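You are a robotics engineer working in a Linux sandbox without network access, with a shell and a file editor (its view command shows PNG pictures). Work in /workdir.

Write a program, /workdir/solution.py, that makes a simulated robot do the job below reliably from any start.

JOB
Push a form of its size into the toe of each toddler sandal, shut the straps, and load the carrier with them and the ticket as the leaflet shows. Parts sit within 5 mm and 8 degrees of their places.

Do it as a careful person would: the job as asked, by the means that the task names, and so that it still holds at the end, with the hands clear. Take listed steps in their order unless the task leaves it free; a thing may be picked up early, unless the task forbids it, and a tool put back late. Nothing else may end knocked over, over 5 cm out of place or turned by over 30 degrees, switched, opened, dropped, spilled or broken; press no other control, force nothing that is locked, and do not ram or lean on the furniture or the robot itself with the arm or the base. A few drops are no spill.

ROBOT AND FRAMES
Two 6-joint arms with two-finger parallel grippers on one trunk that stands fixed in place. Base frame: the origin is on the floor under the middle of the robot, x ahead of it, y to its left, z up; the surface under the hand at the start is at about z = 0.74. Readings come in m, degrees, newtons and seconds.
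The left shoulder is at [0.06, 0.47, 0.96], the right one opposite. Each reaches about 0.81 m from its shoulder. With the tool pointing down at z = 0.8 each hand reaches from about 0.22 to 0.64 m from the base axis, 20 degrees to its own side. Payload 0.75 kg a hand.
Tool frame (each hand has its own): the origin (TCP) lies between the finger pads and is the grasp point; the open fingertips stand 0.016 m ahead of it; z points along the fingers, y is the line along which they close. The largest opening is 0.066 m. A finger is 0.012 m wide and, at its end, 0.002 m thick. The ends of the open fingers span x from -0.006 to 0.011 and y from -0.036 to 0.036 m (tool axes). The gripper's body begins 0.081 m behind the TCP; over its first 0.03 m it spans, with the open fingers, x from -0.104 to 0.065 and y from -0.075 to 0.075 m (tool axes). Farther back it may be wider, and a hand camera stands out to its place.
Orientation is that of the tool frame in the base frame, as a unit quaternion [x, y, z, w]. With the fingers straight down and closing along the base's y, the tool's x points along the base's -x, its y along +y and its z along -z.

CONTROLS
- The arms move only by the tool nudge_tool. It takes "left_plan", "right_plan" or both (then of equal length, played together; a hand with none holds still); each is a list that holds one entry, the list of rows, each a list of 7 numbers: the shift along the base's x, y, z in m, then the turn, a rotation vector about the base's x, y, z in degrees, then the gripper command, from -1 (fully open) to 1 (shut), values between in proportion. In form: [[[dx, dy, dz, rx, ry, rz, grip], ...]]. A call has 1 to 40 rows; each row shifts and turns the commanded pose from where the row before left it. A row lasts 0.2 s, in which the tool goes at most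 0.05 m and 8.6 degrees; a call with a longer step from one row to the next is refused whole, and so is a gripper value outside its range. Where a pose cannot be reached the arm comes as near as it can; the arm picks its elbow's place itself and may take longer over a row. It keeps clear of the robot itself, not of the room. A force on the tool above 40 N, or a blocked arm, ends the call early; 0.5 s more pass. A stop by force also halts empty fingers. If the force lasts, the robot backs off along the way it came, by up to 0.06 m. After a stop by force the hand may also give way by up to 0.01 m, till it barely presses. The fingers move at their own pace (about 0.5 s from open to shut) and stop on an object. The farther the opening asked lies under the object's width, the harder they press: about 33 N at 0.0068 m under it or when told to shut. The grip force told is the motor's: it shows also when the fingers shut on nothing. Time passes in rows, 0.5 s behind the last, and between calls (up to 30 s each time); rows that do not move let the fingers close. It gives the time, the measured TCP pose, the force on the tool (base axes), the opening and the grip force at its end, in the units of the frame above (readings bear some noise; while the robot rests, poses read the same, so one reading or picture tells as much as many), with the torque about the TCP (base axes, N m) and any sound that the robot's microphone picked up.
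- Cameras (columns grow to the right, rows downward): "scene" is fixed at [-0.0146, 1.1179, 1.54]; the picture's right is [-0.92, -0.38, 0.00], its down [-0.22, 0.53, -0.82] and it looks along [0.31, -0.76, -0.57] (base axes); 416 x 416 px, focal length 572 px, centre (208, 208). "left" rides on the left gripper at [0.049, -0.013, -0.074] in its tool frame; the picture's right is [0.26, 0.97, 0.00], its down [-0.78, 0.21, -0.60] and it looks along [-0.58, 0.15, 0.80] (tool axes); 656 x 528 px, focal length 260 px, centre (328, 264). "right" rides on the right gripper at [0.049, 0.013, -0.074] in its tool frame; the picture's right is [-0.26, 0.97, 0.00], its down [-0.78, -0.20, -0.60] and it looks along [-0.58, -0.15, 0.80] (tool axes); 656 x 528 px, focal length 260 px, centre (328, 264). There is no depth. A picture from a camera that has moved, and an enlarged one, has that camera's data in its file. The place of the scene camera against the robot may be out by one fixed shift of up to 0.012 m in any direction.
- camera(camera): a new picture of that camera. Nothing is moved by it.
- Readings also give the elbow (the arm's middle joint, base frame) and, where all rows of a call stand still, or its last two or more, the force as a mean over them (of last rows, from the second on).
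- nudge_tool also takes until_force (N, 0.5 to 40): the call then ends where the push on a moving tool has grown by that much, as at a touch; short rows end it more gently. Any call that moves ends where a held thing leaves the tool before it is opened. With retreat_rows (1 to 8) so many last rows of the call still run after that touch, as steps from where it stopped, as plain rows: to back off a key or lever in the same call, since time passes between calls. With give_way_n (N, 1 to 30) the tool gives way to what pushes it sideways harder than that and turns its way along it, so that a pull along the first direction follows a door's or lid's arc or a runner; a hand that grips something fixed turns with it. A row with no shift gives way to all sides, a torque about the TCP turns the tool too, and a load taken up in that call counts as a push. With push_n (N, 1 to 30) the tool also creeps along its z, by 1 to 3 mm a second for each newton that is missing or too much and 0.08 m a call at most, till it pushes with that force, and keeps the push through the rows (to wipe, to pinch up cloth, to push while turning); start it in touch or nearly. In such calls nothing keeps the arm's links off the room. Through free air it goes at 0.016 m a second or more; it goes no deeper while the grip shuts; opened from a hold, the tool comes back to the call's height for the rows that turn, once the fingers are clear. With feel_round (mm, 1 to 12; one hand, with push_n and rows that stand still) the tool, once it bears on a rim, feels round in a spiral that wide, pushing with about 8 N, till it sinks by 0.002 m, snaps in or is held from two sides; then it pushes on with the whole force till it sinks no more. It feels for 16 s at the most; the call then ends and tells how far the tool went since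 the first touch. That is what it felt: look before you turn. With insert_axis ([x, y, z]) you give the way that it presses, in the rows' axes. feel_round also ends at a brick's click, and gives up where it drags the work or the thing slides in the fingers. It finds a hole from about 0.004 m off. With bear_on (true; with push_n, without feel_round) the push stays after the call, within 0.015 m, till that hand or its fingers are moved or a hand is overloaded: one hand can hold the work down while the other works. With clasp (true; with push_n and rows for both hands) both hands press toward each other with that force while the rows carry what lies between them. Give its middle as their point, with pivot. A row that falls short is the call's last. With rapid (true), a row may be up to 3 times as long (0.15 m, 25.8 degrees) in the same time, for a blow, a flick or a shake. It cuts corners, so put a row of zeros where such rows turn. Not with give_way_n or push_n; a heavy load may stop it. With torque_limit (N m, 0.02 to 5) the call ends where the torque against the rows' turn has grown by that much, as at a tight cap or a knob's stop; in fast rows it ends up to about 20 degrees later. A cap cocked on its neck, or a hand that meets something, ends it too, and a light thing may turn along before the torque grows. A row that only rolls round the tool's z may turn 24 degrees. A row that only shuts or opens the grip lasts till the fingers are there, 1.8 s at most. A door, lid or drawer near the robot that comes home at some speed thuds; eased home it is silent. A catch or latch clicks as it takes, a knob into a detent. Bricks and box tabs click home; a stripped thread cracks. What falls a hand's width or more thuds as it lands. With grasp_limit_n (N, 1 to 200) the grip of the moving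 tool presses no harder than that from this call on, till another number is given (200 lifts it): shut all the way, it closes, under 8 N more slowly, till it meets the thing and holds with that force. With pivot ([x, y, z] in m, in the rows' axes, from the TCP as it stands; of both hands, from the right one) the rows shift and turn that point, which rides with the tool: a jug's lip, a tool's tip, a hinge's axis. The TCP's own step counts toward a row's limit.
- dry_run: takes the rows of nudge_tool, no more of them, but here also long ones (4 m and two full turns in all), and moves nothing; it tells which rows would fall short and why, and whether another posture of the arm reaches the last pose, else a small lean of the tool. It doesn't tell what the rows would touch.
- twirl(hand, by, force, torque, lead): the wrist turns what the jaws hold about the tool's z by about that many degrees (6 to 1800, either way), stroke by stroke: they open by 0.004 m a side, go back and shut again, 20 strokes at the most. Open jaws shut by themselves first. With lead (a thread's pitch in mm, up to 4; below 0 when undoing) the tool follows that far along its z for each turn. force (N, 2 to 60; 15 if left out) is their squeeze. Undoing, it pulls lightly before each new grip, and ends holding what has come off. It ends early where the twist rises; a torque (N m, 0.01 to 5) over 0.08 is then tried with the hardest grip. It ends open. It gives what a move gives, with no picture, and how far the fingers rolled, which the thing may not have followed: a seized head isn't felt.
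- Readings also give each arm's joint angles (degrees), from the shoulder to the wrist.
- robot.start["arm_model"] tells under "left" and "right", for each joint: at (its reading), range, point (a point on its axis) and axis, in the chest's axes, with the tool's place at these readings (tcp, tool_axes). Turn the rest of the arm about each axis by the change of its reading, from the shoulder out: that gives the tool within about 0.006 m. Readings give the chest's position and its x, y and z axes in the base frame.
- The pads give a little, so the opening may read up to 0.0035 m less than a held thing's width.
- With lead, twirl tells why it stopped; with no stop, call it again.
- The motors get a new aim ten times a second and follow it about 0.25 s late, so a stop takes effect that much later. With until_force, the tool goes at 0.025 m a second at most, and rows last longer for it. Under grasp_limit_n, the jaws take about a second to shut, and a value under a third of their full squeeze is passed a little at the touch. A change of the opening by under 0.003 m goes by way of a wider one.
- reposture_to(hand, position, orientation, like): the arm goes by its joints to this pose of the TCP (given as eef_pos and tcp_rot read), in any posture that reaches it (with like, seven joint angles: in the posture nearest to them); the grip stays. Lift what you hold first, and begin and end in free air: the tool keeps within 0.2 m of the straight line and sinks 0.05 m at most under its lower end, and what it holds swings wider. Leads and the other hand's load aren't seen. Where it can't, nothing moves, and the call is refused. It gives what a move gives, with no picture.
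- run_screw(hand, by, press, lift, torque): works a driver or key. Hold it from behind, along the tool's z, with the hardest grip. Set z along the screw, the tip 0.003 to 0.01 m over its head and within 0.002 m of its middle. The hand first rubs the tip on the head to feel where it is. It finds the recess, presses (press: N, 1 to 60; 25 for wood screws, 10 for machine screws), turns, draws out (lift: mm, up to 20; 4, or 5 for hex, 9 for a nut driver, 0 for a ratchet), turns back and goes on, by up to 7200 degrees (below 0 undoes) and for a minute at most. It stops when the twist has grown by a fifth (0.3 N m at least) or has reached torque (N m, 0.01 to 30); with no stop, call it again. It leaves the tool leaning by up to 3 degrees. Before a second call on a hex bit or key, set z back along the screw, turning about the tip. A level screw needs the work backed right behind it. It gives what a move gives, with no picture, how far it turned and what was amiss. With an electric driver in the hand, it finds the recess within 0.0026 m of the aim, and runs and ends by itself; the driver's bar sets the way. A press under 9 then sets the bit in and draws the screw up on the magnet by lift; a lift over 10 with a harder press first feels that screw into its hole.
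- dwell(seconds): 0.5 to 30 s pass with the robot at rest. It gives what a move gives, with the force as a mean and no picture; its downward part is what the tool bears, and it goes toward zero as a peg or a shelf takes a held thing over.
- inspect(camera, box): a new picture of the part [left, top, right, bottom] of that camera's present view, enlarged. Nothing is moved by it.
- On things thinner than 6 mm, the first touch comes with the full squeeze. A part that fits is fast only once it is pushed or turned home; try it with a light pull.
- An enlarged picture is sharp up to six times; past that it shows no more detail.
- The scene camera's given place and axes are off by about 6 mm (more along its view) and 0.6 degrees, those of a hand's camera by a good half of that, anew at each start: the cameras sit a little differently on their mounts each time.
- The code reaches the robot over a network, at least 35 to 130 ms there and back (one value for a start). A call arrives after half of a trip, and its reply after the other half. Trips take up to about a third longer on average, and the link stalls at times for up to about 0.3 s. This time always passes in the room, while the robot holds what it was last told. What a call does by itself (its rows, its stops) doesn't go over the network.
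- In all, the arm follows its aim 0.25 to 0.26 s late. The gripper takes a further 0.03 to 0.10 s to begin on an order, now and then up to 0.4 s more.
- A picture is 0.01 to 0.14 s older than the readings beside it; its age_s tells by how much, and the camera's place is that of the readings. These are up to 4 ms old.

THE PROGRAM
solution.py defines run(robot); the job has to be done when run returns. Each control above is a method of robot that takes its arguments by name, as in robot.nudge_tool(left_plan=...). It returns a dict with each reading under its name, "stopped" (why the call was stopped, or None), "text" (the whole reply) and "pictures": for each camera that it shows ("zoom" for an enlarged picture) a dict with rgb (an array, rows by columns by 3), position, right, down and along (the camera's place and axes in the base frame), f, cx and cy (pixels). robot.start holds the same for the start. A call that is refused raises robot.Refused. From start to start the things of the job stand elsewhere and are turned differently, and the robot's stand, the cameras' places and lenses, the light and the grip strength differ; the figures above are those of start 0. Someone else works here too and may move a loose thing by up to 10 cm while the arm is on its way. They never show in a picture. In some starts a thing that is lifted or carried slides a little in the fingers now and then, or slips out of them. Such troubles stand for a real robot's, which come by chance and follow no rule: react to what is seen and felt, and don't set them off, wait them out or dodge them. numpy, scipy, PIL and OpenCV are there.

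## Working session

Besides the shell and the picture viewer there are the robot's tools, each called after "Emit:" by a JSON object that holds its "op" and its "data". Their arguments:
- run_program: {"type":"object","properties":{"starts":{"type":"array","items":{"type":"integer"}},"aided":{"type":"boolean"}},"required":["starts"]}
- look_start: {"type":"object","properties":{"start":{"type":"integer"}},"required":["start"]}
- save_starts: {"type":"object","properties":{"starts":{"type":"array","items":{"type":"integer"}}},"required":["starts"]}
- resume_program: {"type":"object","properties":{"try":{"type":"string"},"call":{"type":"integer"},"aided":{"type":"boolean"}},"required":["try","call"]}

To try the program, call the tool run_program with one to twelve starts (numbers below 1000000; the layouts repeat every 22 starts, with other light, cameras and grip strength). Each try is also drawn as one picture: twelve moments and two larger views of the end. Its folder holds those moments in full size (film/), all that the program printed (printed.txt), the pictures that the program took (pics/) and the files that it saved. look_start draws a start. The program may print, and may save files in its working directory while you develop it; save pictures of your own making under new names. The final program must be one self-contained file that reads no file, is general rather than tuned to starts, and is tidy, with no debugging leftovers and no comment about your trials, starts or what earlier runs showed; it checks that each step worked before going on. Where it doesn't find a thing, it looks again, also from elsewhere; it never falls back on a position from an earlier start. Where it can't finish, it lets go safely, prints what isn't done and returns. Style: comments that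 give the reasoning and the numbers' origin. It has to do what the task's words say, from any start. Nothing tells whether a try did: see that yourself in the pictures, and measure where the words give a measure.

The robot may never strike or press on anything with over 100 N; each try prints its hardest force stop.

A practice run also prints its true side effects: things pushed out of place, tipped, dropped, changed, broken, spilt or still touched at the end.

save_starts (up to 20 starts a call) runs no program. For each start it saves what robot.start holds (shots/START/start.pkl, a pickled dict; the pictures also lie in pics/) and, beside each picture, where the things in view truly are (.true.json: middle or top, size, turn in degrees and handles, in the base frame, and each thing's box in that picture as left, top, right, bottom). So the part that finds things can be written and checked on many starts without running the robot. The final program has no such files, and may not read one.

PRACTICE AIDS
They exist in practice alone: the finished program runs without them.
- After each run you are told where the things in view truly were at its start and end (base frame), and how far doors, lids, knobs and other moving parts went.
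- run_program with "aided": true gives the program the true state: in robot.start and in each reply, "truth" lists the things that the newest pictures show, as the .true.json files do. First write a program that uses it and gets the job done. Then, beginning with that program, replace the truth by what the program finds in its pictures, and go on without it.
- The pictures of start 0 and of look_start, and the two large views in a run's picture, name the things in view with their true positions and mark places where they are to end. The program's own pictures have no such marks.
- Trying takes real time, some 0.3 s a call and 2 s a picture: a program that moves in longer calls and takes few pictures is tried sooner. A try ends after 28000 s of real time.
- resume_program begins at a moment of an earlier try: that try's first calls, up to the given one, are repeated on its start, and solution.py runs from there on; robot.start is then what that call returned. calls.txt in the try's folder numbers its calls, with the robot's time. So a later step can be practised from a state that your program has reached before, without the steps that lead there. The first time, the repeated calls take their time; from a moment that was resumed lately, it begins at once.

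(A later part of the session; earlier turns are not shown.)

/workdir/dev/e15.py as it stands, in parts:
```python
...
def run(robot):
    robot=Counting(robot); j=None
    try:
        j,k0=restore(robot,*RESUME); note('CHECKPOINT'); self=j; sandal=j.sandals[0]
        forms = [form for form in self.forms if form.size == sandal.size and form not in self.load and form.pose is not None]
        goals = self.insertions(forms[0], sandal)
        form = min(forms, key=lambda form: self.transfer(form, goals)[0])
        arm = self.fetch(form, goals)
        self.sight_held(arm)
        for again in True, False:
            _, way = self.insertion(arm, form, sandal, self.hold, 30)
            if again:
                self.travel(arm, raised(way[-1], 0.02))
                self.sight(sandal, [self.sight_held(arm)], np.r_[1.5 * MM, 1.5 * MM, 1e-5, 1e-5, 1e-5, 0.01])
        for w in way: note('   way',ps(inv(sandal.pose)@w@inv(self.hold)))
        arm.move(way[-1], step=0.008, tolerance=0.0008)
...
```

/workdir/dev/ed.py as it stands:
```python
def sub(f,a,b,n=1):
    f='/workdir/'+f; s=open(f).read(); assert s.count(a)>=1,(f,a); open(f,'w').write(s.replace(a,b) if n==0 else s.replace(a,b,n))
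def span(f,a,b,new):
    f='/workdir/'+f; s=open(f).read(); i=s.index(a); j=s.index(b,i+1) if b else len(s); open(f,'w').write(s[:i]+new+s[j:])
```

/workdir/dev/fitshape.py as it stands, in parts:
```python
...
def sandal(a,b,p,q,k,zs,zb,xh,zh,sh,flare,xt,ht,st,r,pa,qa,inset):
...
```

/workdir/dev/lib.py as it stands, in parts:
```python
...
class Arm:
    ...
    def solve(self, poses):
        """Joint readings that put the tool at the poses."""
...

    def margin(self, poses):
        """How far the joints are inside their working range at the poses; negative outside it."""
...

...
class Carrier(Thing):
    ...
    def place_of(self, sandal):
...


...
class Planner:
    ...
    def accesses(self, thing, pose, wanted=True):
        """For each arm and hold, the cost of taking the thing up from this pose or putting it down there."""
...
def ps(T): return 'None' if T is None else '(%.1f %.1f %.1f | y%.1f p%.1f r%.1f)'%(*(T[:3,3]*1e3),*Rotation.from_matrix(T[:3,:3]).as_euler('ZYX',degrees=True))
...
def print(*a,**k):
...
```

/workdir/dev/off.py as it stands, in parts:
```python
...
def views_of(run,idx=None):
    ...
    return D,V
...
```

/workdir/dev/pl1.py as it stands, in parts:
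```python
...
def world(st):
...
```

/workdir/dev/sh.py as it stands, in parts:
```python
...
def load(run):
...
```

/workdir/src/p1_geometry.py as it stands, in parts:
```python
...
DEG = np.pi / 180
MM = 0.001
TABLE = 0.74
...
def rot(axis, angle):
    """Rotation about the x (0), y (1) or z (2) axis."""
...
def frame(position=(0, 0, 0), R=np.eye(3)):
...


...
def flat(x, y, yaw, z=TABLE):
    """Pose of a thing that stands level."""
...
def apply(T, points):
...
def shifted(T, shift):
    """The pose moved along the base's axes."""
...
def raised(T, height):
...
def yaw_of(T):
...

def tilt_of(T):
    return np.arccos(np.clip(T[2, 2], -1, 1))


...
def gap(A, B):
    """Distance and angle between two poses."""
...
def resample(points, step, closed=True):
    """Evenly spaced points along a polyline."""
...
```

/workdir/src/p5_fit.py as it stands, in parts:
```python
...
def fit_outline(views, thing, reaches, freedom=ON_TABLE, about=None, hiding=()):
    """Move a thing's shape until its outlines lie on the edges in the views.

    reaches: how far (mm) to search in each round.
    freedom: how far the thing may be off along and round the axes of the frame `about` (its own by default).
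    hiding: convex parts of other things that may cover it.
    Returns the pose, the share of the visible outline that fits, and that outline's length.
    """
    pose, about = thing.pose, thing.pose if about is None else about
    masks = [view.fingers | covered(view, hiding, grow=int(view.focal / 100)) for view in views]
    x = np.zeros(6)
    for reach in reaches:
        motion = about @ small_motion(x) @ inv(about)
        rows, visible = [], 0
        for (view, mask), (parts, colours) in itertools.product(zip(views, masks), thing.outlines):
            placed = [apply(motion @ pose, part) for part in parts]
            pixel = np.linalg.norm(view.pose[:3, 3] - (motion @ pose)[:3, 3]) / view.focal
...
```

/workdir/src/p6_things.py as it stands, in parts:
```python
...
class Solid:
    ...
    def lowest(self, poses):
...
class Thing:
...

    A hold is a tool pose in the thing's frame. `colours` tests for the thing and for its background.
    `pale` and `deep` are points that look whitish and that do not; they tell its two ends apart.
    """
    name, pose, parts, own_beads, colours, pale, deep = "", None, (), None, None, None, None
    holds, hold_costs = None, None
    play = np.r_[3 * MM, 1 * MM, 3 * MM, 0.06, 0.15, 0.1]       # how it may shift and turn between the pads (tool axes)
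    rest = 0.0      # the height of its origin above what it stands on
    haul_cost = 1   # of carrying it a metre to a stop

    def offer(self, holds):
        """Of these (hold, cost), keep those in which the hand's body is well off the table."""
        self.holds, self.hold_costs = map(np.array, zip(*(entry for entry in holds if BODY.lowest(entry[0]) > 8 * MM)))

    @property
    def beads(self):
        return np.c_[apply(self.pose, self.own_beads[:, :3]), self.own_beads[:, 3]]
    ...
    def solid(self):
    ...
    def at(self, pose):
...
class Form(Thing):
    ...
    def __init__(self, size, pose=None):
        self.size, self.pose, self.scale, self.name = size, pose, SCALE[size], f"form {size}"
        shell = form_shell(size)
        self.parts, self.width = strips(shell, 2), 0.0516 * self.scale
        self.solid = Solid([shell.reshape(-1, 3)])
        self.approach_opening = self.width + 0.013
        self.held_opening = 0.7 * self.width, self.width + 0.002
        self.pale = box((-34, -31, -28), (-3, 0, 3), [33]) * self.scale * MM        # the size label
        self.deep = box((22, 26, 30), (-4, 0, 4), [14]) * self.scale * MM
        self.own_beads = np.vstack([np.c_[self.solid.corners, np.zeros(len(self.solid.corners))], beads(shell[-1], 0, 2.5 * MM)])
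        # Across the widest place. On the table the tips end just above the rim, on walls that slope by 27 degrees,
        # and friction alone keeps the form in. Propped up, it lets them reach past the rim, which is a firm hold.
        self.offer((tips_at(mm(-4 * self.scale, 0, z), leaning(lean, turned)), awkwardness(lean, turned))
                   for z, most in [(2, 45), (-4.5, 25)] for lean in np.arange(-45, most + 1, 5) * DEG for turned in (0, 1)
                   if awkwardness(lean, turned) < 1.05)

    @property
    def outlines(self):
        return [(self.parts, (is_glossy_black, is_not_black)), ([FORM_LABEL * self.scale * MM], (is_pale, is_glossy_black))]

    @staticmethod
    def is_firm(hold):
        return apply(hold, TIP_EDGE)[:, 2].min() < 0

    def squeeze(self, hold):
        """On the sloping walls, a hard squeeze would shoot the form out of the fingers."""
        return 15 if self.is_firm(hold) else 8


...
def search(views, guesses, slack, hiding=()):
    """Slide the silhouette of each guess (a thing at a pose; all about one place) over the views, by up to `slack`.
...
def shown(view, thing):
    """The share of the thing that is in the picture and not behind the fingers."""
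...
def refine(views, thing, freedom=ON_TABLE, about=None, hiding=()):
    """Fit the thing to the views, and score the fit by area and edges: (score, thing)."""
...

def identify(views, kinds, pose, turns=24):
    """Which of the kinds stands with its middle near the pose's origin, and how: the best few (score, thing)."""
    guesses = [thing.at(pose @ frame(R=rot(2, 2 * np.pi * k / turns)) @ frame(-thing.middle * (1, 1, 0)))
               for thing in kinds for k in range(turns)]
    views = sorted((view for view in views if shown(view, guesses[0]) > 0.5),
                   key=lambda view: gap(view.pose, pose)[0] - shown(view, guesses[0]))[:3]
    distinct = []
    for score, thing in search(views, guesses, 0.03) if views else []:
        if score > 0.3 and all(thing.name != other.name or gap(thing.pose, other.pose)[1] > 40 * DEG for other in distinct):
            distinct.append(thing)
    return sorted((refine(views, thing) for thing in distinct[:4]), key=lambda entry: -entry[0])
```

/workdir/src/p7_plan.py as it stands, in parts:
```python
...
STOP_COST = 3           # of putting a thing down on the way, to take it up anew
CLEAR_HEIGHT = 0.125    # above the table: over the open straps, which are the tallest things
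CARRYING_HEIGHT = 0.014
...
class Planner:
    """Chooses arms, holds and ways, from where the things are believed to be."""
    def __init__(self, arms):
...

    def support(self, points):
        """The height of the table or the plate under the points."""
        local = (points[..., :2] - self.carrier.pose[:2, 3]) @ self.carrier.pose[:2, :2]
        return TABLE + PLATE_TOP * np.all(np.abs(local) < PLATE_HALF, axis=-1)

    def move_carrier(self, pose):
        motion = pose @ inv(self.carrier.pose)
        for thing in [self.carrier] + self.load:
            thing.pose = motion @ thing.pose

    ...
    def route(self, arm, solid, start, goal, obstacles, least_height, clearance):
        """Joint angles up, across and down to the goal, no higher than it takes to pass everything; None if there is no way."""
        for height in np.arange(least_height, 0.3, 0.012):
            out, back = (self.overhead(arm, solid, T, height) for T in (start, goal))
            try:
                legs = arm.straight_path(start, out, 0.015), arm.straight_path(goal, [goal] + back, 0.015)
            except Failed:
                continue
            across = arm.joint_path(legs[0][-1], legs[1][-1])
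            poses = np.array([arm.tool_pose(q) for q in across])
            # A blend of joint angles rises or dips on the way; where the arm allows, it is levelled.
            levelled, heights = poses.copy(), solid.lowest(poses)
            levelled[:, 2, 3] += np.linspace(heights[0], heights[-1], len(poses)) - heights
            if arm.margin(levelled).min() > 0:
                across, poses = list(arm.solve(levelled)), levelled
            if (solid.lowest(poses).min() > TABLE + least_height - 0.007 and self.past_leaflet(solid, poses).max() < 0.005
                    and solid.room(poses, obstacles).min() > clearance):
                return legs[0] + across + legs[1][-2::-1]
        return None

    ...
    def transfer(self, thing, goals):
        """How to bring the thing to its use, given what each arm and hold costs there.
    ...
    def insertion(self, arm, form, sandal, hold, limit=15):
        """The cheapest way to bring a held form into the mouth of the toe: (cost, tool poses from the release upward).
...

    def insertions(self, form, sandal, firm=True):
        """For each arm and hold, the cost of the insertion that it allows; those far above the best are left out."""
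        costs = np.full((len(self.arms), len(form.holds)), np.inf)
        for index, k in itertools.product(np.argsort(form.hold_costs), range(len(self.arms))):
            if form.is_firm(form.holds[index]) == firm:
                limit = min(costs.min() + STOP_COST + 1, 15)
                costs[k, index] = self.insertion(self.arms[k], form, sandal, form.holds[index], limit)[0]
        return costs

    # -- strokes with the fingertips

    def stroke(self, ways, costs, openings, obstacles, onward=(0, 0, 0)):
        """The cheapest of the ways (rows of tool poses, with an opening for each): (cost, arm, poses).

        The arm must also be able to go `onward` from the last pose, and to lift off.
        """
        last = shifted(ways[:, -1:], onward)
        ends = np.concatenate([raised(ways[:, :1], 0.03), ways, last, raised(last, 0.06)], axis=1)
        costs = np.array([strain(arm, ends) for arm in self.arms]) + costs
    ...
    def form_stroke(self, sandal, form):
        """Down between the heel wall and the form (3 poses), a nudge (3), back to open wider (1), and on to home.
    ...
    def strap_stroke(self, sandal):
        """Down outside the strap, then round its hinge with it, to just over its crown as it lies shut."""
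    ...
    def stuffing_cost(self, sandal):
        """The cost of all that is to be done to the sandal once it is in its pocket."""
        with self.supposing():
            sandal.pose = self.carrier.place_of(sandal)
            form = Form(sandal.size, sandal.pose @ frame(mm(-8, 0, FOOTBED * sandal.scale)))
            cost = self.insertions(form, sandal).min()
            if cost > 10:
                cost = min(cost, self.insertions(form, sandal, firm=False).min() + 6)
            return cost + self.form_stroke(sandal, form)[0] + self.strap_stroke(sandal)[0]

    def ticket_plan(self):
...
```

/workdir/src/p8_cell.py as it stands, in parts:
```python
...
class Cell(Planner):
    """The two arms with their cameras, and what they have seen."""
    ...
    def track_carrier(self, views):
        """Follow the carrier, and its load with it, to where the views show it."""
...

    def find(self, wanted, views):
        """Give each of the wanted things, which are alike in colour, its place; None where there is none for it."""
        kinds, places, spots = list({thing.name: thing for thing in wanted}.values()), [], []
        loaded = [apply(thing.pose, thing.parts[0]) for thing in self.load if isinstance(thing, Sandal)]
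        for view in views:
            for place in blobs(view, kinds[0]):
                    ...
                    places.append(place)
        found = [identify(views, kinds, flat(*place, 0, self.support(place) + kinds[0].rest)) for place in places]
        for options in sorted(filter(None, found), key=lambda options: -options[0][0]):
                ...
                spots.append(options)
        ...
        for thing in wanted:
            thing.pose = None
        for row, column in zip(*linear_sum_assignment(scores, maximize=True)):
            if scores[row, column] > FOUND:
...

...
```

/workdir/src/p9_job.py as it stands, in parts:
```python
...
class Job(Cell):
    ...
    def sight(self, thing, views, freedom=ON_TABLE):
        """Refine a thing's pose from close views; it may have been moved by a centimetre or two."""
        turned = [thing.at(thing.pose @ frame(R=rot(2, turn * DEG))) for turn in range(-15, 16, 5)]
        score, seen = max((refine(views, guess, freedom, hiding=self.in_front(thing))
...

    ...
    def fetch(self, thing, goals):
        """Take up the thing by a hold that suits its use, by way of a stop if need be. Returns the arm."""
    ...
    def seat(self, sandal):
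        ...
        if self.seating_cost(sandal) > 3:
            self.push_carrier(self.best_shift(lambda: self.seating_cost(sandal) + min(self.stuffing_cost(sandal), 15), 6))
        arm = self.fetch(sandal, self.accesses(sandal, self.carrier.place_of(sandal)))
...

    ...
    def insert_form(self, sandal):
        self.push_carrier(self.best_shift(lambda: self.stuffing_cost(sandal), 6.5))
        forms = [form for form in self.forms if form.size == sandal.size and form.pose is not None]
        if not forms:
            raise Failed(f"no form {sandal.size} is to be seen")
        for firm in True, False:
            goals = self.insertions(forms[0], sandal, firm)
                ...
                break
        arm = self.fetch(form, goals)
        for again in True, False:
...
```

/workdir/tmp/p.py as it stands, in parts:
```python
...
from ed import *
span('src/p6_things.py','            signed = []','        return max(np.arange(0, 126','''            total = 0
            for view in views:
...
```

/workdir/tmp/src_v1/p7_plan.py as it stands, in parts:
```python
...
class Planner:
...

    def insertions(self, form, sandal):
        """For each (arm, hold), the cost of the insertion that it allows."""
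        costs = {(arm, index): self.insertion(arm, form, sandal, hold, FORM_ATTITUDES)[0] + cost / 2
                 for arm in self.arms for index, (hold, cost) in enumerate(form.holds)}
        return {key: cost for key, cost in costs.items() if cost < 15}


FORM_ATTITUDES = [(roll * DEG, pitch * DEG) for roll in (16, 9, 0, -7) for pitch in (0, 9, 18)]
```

```bash
cd /workdir; export OMP_NUM_THREADS=1; python3 - <<'E'
import sys; sys.path.insert(0,'dev')
from ed import *
f='src/p7_plan.py'
sub(f,'''            cost = self.insertions(form, sandal).min()
            if cost > 10:
                cost = min(cost, self.insertions(form, sandal, firm=False).min() + 6)
            return cost + self.form_stroke(sandal, form)[0] + self.strap_stroke(sandal)[0]
''','''            return self.insertions(form, sandal).min() + self.form_stroke(sandal, form)[0] + self.strap_stroke(sandal)[0]
''')
span(f,'    def insertions(self','\n    # -- strokes with','''    def insertions(self, form, sandal):
        """For each arm and hold, the cost of the insertion that it allows; those far above the best of their kind are left out."""
        costs = np.full((len(self.arms), len(form.holds)), np.inf)
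        firm = np.array([form.is_firm(hold) for hold in form.holds])
        for index, k in itertools.product(np.argsort(form.hold_costs), range(len(self.arms))):
            limit = min(costs[:, firm == firm[index]].min() + STOP_COST + 1, 15)
            costs[k, index] = self.insertion(self.arms[k], form, sandal, form.holds[index], limit)[0]
        return costs + SLIP_COST * ~firm
''')
sub(f,'CLEAR_HEIGHT = 0.125 ','SLIP_COST = 11          # of lifting a form high by its sloping walls\nCLEAR_HEIGHT = 0.125 ')
sub('src/p6_things.py','(-4.5, 25)]','(-4.5, 20)]')
span('src/p9_job.py','        for firm in True, False:','        arm = self.fetch(form, goals)','''        goals = self.insertions(forms[0], sandal)
        form = min(forms, key=lambda form: self.transfer(form, goals)[0])
''')
sub('src/p9_job.py','min(self.stuffing_cost(sandal), 15), 6)','min(self.stuffing_cost(sandal), 25), 6)')
E
./mk.sh e12; (python3 dev/pl1.py 1 3 5  > tmp/a.txt 2>&1 &  python3 dev/pl1.py 15 17 18 12 > tmp/b.txt 2>&1; wait); cat tmp/a.txt tmp/b.txt | cut -c1-190
```

```text
 1 24 L  0.1 r4.3>(0.52 0.00c) l0.3 | ins4.2 r9.5L20>(0.47 0.00p) l4.9L20 push1.7 strap0.3
 1 24 R  0.2 l0.3 | inf SHIFT[ 0. 50.] | ins15.1 l15.5L40 push2.6 strap0.2
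 1 21 L  inf SHIFT[  0. -50.]->0.5 r0.9 | 39.7 SHIFT[ -25. -100.] | ins7.3 r12.9L-20t>(0.46 -0.23p) r8.6L20 push2.5 strap0.0
 1 21 R  0.2 l4.5>(0.34 -0.08) r0.4 | ins6.6 l13.2L20>(0.44 0.01p) r7.9L5 push2.6 strap0.0
 1 ticket 0.5 shift [0. 0.] -> 0.5; total [ -25. -100.] back 0.0  118s
 3 24 L  1.4 r2.8 | ins4.8 r10.2L-15t>(0.41 -0.08p) r5.3L20 push3.7 strap0.2
 3 24 R  3.0 l5.7 | 7388.3 SHIFT[12. 50.] | ins8.5 l15.6L20>(0.40 -0.05p) r8.9L-25t push7.0 strap0.1
 3 21 L  inf SHIFT[  0. -75.]->1.6 r7.7>(0.32 0.13) l3.0 | 26.0 SHIFT[  0. -25.] | ins11.4 l17.3L0 push5.6 strap0.0
 3 21 R  0.4 l0.7 | ins6.8 r16.0L20>(0.40 -0.05p) l9.3L10t push2.5 strap0.0
 3 ticket 10.3 shift [ 0. 75.] -> 1.3; total [12. 25.] back 0.0  242s
 5 24 L  0.1 r4.2>(0.52 -0.05c) l0.4 | ins4.3 r9.2L20>(0.46 -0.04p) l5.0L20 push1.8 strap0.4
 5 24 R  0.2 l4.0>(0.62 0.35) l0.3 | 28.9 SHIFT[ 0. 50.] | ins15.0 l15.3L40 push3.0 strap0.3
 5 21 L  0.6 r5.2>(0.39 -0.08) l1.0 | 32.2 SHIFT[   0. -100.] | ins21.4 r21.8L40 push6.8 strap0.2
 5 21 R  0.2 l4.5>(0.37 -0.08) r0.4 | ins6.6 l13.6L20>(0.46 -0.02p) r7.8L5 push2.3 strap0.2
 5 ticket 0.5 shift [0. 0.] -> 0.5; total [  0. -50.] back 5.8  57s
15 24 L  0.1 r3.9>(0.44 -0.05c) l0.3 | ins4.2 r9.2L20>(0.39 -0.04p) l4.9L20 push1.7 strap0.4
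15 24 R  0.1 l0.4 | ins4.3 linfL-45t push2.2 strap0.5
15 21 L  0.2 r0.3 | ins7.0 r12.8L-20t>(0.39 -0.21p) r8.3L20 push2.4 strap0.0
15 21 R  0.2 l4.2>(0.29 -0.05) r0.4 | ins6.6 l14.1L-15t>(0.39 0.03p) r7.8L5 push2.4 strap0.0
15 ticket 0.4 shift [0. 0.] -> 0.4; total [0. 0.] back 0.0  209s
17 24 L  inf SHIFT[ 0. 50.]->0.3 r5.5>(0.44 -0.05) l0.5 | ins14.6 l18.3L-20t>(0.39 0.08) l14.9L35 push14.6 strap1.4
17 24 R  0.2 l7.0>(0.42 0.03) r0.3 | 13.9 SHIFT[  6. -25.] | ins5.5 r9.8L20>(0.49 -0.22p) r6.0L20 push3.2 strap0.9
17 21 L  0.2 r0.4 | ins7.2 r14.3L0>(0.49 -0.28p) r8.6L20 push2.5 strap0.0
17 21 R  0.2 l4.0>(0.42 0.08) r0.5 | ins6.6 r13.7L20>(0.49 -0.04p) r7.9L5 push3.1 strap0.0
17 ticket 0.4 shift [0. 0.] -> 0.4; total [ 6. 25.] back inf  101s
18 24 L  0.1 r3.9>(0.47 -0.05c) l0.3 | ins4.2 l9.0L20>(0.42 0.08p) l4.8L20 push1.7 strap0.2
18 24 R  0.1 l0.4 | 17.4 SHIFT[-6. 25.] | ins8.1 l14.4L35 push2.1 strap0.1
18 21 L  0.3 r0.5 | ins7.4 r13.9L-20t>(0.41 -0.08p) l9.3L20 push7.1 strap0.3
18 21 R  0.2 l4.8>(0.37 0.10) r0.4 | ins6.6 l16.2L20>(0.41 0.05p) r8.5L5 push2.4 strap0.3
18 ticket 0.9 shift [0. 0.] -> 0.9; total [-6. 25.] back 0.1  112s
12 24 L  0.1 r4.1>(0.52 0.00c) l0.3 | ins4.2 l9.7L20>(0.44 0.17p) l4.8L20 push1.7 strap0.0
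12 24 R  0.1 l0.4 | ins5.0 r11.8L20>(0.46 -0.01p) l6.0L15 push1.7 strap0.0
12 21 L  0.3 r4.8>(0.52 -0.05c) l1.0 | ins6.8 l13.6L20>(0.45 0.10p) l8.2L20 push5.2 strap0.8
12 21 R  0.4 l5.4>(0.39 -0.05) r0.9 | 13.2 SHIFT[  0. -50.] | ins7.0 r14.1L20>(0.47 -0.06p) r8.4L20 push3.2 strap0.6
12 ticket inf shift [  0. -25.] -> 11.5; total [  0. -75.] back inf  87s
```

```bash
cd /workdir/dev; export OMP_NUM_THREADS=1; cat > pl5.py <<'E'
from pl1 import *
import cProfile,pstats
P=world(15)
for i,s in enumerate(P.sandals[:2]):
    s.pose=P.carrier.place_of(s); P.load.append(s)
P.sandals[0].strap=0; s=P.sandals[1]; G=P.insertions(P.forms[0],s)
for f in P.forms[:2]:
    picks=P.accesses(f,f.pose); print(ps(f.pose),picks.min(axis=1),np.isfinite(picks).sum(axis=1),G.min(axis=1))
    pr=cProfile.Profile(); pr.enable(); r=P.transfer(f,G); pr.disable(); print(r[0],ps(r[3]))
pstats.Stats(pr).sort_stats('cumtime').print_stats(12)
print([ps(f.pose) for f in P.forms],ps(P.carrier.pose))
E
python3 pl5.py | grep -v "^$" | cut -c1-200
```

```text
(316.0 -94.0 740.0 | y-72.0 p0.0 r0.0) [0.1541 0.1141] [ 6 26] [   inf 4.2714]
9.059908748711573 (391.9 -112.5 747.6 | y0.0 p-21.7 r0.0)
(351.0 81.0 740.0 | y-83.0 p0.0 r0.0) [inf inf] [0 0] [   inf 4.2714]
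inf None
         4322 function calls in 0.013 seconds
   Ordered by: cumulative time
   List reduced from 148 to 12 due to restriction <12>
   ncalls  tottime  percall  cumtime  percall filename:lineno(function)
        1    0.000    0.000    0.013    0.013 /workdir/dev/lib.py:1454(transfer)
        1    0.000    0.000    0.013    0.013 /workdir/dev/lib.py:1414(accesses)
        1    0.005    0.005    0.009    0.009 /workdir/dev/lib.py:854(room)
       80    0.003    0.000    0.003    0.000 {method 'reduce' of 'numpy.ufunc' objects}
        1    0.000    0.000    0.003    0.003 /workdir/dev/lib.py:1305(obstacles)
       11    0.000    0.000    0.003    0.000 /workdir/dev/lib.py:926(beads)
        8    0.000    0.000    0.002    0.000 /workdir/dev/lib.py:1013(own_beads)
       24    0.000    0.000    0.002    0.000 /workdir/dev/lib.py:882(beads)
       24    0.000    0.000    0.001    0.000 /workdir/dev/lib.py:127(resample)
        1    0.000    0.000    0.001    0.001 /workdir/dev/lib.py:1406(reach_costs)
['(316.0 -94.0 740.0 | y-72.0 p0.0 r0.0)', '(351.0 81.0 740.0 | y-83.0 p0.0 r0.0)', '(309.0 -188.0 740.0 | y14.0 p0.0 r0.0)', '(332.0 183.0 740.0 | y147.0 p0.0 r0.0)'] (511.0 -70.0 740.0 | y0.0 p0.0 r
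```

```bash
cd /workdir; export OMP_NUM_THREADS=1; sed -n 1,22p src/p1_geometry.py; python3 - <<'E'
import sys; sys.path.insert(0,'dev')
from ed import *
sub('src/p1_geometry.py','linear_sum_assignment','linear_sum_assignment, linprog')
sub('src/p1_geometry.py','''def tilt_of(T):''','''def levelled(T):
    return flat(*T[:2, 3], yaw_of(T), T[2, 3])


def tilt_of(T):''')
f='src/p7_plan.py'
sub(f,'''            levelled, heights = poses.copy(), solid.lowest(poses)
            levelled[:, 2, 3] += np.linspace(heights[0], heights[-1], len(poses)) - heights
            if arm.margin(levelled).min() > 0:
                across, poses = list(arm.solve(levelled)), levelled
''','''            even, heights = poses.copy(), solid.lowest(poses)
            even[:, 2, 3] += np.linspace(heights[0], heights[-1], len(poses)) - heights
            if arm.margin(even).min() > 0:
                across, poses = list(arm.solve(even)), even
''')
sub(f,'where the arm allows, it is levelled.','where the arm allows, that is evened out.')
sub(f,'''            return self.insertions(form, sandal).min() + self.form_stroke(sandal, form)[0] + self.strap_stroke(sandal)[0]
''','''            taking = min((self.accesses(other, other.pose).min() for other in self.forms_for(sandal)), default=0)
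            return taking + self.insertions(form, sandal).min() + self.form_stroke(sandal, form)[0] + self.strap_stroke(sandal)[0]
''')
sub(f,'''    def support(self, points):''','''    def forms_for(self, sandal):
        return [form for form in self.forms if form.size == sandal.size and form.pose is not None]

    def support(self, points):''')
sub(f,'''    def move_carrier(self, pose):''','''    def laid(self, form):
        """An upright form as it comes to rest where it is: as low as it can, with part of its rim perhaps on the plate."""
        pose, rim = flat(*form.pose[:2, 3], yaw_of(form.pose)), form.rim
        heights = self.support(apply(pose, rim)) - TABLE
        z, along, across = linprog((1, -5 * MM, 0), -np.c_[np.ones(len(rim)), rim[:, :2]], -heights, bounds=(None, None)).x
        return form.at(pose @ frame((0, 0, z), rot(1, -np.arcsin(along)) @ rot(0, np.arcsin(across))))

    def move_carrier(self, pose):''')
sub('src/p9_job.py','forms = [form for form in self.forms if form.size == sandal.size and form.pose is not None]','forms = self.forms_for(sandal)')
sub('src/p9_job.py','turned = [thing.at(thing.pose @ frame(R=rot(2, turn * DEG))) for turn in range(-15, 16, 5)]','turned = [thing.at(frame(thing.pose[:3, 3], rot(2, turn * DEG) @ thing.pose[:3, :3])) for turn in range(-15, 16, 5)]')
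sub('src/p5_fit.py','pose, about = thing.pose, thing.pose if about is None else about','pose, about = thing.pose, levelled(thing.pose) if about is None else about')
sub('src/p5_fit.py','(its own by default)','(by default its own, set level)')
f='src/p6_things.py'
sub(f,'''    haul_cost = 1 ''','''    stances = [np.eye(4)]       # the ways in which it may stand
    haul_cost = 1 ''')
sub(f,'''        self.approach_opening = self.width + 0.013
''','''        self.rim = resample(np.r_[shell[:, 0], shell[::-1, -1]], 2 * MM, closed=False)
        self.stances = [self.pitched(angle * DEG) for angle in (0, 64, 195)]        # on its rim, its open rear, its back
        self.approach_opening = self.width + 0.013
''')
sub(f,'''    @staticmethod
    def is_firm''','''    def pitched(self, angle):
        """Its pose on the ground with the nose raised by the angle."""
        turn = frame(R=rot(1, -angle))
        return raised(turn, -self.solid.lowest(turn))

    @staticmethod
    def is_firm''')
span(f,'def identify(',None,'''def identify(views, kinds, pose, turns=24):
    """Which of the kinds stands with its middle near the pose's origin, and how: the best few (score, thing)."""
    guesses = [thing.at(pose @ frame(R=rot(2, 2 * np.pi * k / turns)) @ shifted(stance, -apply(stance, thing.middle) * (1, 1, 0)))
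               for thing in kinds for stance in thing.stances for k in range(turns)]
    distinct = []
    for score, thing in search(views, guesses, 0.03):
        if score > 0.3 and all(thing.name != other.name or gap(thing.pose, other.pose)[1] > 40 * DEG for other in distinct):
            distinct.append(thing)
    return [refine(views, thing) for thing in distinct[:2 + 2 * len(kinds[0].stances)]]
''')
f='src/p8_cell.py'
sub(f,'''    def find(self, wanted, views):''','''    def candidates(self, kinds, place, views):
        """What may stand at the place, by the three best views of it: (score, thing), the best first."""
        guess = kinds[0].at(flat(*place, 0, self.support(place) + kinds[0].rest))
        views = sorted((view for view in views if shown(view, guess) > 0.5),
                       key=lambda view: gap(view.pose, guess.pose)[0] - shown(view, guess))[:3]
        options = identify(views, kinds, guess.pose) if views else []
        for _, thing in list(options):
            if isinstance(thing, Form) and tilt_of(thing.pose) < DEG and gap(self.laid(thing).pose, thing.pose)[0] > MM:
                options.append(refine(views, self.laid(refine(views, self.laid(thing))[1])))
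        return sorted(options, key=lambda option: -option[0])

    def find(self, wanted, views):''')
sub(f,'found = [identify(views, kinds, flat(*place, 0, self.support(place) + kinds[0].rest)) for place in places]','found = [self.candidates(kinds, place, views) for place in places]')
E
./mk.sh e12; cat > dev/fs.py <<'E'
from off import *
# survey views -> form candidates against the truth
def surveys(run):
    D,V=views_of(run); out=[]; cur=[]
    for i in sorted(V):
        if V[i].log['tag'].startswith('survey'): cur.append(i)
        elif cur: out.append(cur); cur=[]
    if cur: out.append(cur)
    return D,V,[c[k:k+6] for c in out for k in range(0,len(c),6)]
if __name__=='__main__':
  for run in sys.argv[1:]:
    run,_,sel=run.partition(':'); D,V,S=surveys(run)
    for n,idx in enumerate(S):
        if sel and str(n) not in sel.split(','): continue
        views=[V[i] for i in idx]; T={}
        for v in views:
            for t in v.log['truth'] or []: T[(t['name'],tuple(np.round(t['centre'],2)))]=t
        C=Cell.__new__(Cell); Planner.__init__(C,[]); c=[t for t in T.values() if t['name']=='sandal carrier'][0]; C.carrier.pose=flat(*c['centre'][:2],(c['yaw']+90)*DEG)
        try: C.track_carrier(views)
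        except Failed: pass
        for t in T.values():
            if 'toe form' in t['name'] and t['centre'][0]<.7 and (t['tilt']>3 or os.environ.get('ALL')):
                t0=time.time(); o=C.candidates([Form(24),Form(21)],np.array(t['centre'][:2])+.004,views)
                print(run,n,t['name'][:5],t['centre'],'tilt',t['tilt'],'yaw',t['yaw']+90,'|',*['%.2f %s t%.0f y%.0f;'%(s,th.name[5:],tilt_of(th.pose)/DEG,yaw_of(th.pose)/DEG) for s,th in o[:4]],'%.1fs'%(time.time()-t0))
E
cd dev; python3 fs.py 047_start0 047_start10 048_start0 048_start7 048_start57; ALL=1 python3 fs.py 048_start50:0 047_start3:0
```

```text
import collections
import contextlib
import copy
import functools
import itertools

import cv2
import numpy as np
from scipy.interpolate import CubicSpline
from scipy.optimize import least_squares, linear_sum_assignment
from scipy.spatial import ConvexHull
from scipy.spatial.transform import Rotation

DEG = np.pi / 180
MM = 0.001
TABLE = 0.74


class Failed(Exception):
    """A step did not work out; the message says which."""


047_start0 2 large [0.344, 0.348, 0.768] tilt 62 yaw -54.0 | 0.84 21 t64 y-48; 0.77 24 t64 y-56; 0.72 21 t165 y-5; 0.70 21 t165 y21; 0.8s
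047_start0 3 large [0.344, 0.348, 0.768] tilt 62 yaw -54.0 | 1.04 24 t64 y-51; 0.81 21 t64 y-39; 0.81 21 t64 y-0; 0.78 21 t165 y-122; 1.1s
047_start10 2 large [0.314, 0.396, 0.768] tilt 62 yaw -89.0 | 0.88 24 t64 y-91; 0.79 21 t64 y-92; 0.71 24 t64 y-67; 0.68 21 t64 y-57; 0.8s
047_start10 3 large [0.314, 0.396, 0.768] tilt 62 yaw -89.0 | 0.94 24 t64 y-97; 0.90 21 t64 y-97; 0.70 21 t165 y90; 0.69 21 t64 y-29; 0.8s
048_start0 2 large [0.423, -0.052, 0.764] tilt 20 yaw -3.0 | 1.49 24 t19 y-3; 1.49 24 t19 y-3; 1.20 21 t23 y4; 0.99 24 t0 y1; 1.5s
048_start0 3 large [0.423, -0.052, 0.764] tilt 20 yaw -3.0 | 1.37 24 t19 y-3; 1.29 21 t165 y0; 1.24 21 t64 y1; 1.14 24 t64 y-18; 0.5s
048_start0 4 large [0.424, -0.051, 0.764] tilt 21 yaw -2.0 | 1.49 24 t19 y-3; 1.49 24 t19 y-3; 1.09 21 t26 y-10; 0.99 24 t0 y1; 1.4s
048_start0 5 large [0.424, -0.051, 0.764] tilt 21 yaw -2.0 | 1.36 24 t21 y-2; 1.29 21 t165 y1; 1.22 21 t64 y1; 1.13 24 t64 y-13; 0.4s
048_start0 6 large [0.424, -0.051, 0.764] tilt 21 yaw -2.0 | 1.45 24 t19 y-3; 1.45 24 t19 y-3; 1.16 21 t25 y3; 0.96 24 t0 y1; 1.5s
048_start0 6 small [0.428, 0.1, 0.762] tilt 23 yaw 0.0 | 1.28 21 t23 y1; 0.94 24 t21 y10; 0.89 21 t0 y1; 0.89 21 t165 y1; 1.3s
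048_start0 7 large [0.424, -0.051, 0.764] tilt 21 yaw -2.0 | 1.34 24 t19 y-1; 1.31 21 t165 y1; 1.23 21 t64 y1; 1.11 24 t64 y-19; 0.4s
048_start0 7 small [0.428, 0.1, 0.762] tilt 23 yaw 0.0 | 1.39 21 t23 y1; 1.10 24 t15 y-26; 1.09 24 t22 y8; 1.07 21 t165 y5; 0.9s
048_start7 1 small [0.42, 0.119, 0.763] tilt 26 yaw -4.0 | 1.23 21 t26 y-3; 0.92 24 t18 y-14; 0.84 24 t0 y-13; 0.80 21 t0 y-1; 1.3s
048_start7 2 small [0.42, 0.119, 0.763] tilt 26 yaw -4.0 | 1.18 21 t26 y-5; 1.16 21 t25 y-5; 1.01 24 t22 y1; 0.95 21 t64 y-26; 1.3s
048_start7 3 small [0.411, 0.112, 0.761] tilt 18 yaw -6.0 | 1.36 21 t17 y-5; 1.36 21 t17 y-5; 1.00 24 t0 y-7; 0.97 21 t0 y-3; 1.3s
048_start50 0 large [0.337, 0.14, 0.757] tilt 0 yaw 270.0 | 1.34 24 t0 y-90; 1.14 21 t0 y110; 1.11 21 t64 y-114; 1.09 24 t64 y-132; 0.4s
048_start50 0 large [0.327, -0.126, 0.757] tilt 0 yaw 120.0 | 1.42 24 t0 y120; 1.10 21 t0 y126; 1.02 24 t64 y-46; 0.93 24 t165 y-91; 0.8s
048_start50 0 small [0.327, 0.007, 0.756] tilt 0 yaw 192.0 | 1.40 21 t0 y-168; 0.89 21 t0 y-7; 0.88 24 t0 y-160; 0.77 21 t0 y38; 0.8s
048_start50 0 small [0.349, -0.291, 0.756] tilt 0 yaw -49.0 | 1.43 21 t0 y-49; 1.19 24 t0 y-43; 0.99 21 t64 y-73; 0.99 21 t165 y-61; 0.8s
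047_start3 0 large [0.308, 0.138, 0.757] tilt 0 yaw 88.0 | 1.04 24 t0 y88; 0.91 21 t165 y86; 0.87 21 t64 y162; 0.86 24 t64 y-105; 0.8s
047_start3 0 large [0.338, -0.156, 0.757] tilt 0 yaw 227.0 | 1.25 24 t0 y-133; 1.14 21 t165 y-133; 1.10 24 t165 y-133; 1.05 24 t64 y42; 0.4s
047_start3 0 small [0.346, 0.009, 0.756] tilt 0 yaw 39.0 | 1.24 21 t0 y40; 0.98 24 t0 y35; 0.90 21 t0 y-120; 0.77 21 t0 y-157; 0.8s
047_start3 0 small [0.42, -0.294, 0.756] tilt 0 yaw 263.0 | 1.33 21 t0 y-96; 1.00 24 t0 y-92; 0.90 21 t165 y-80; 0.84 21 t165 y60; 1.2s
```

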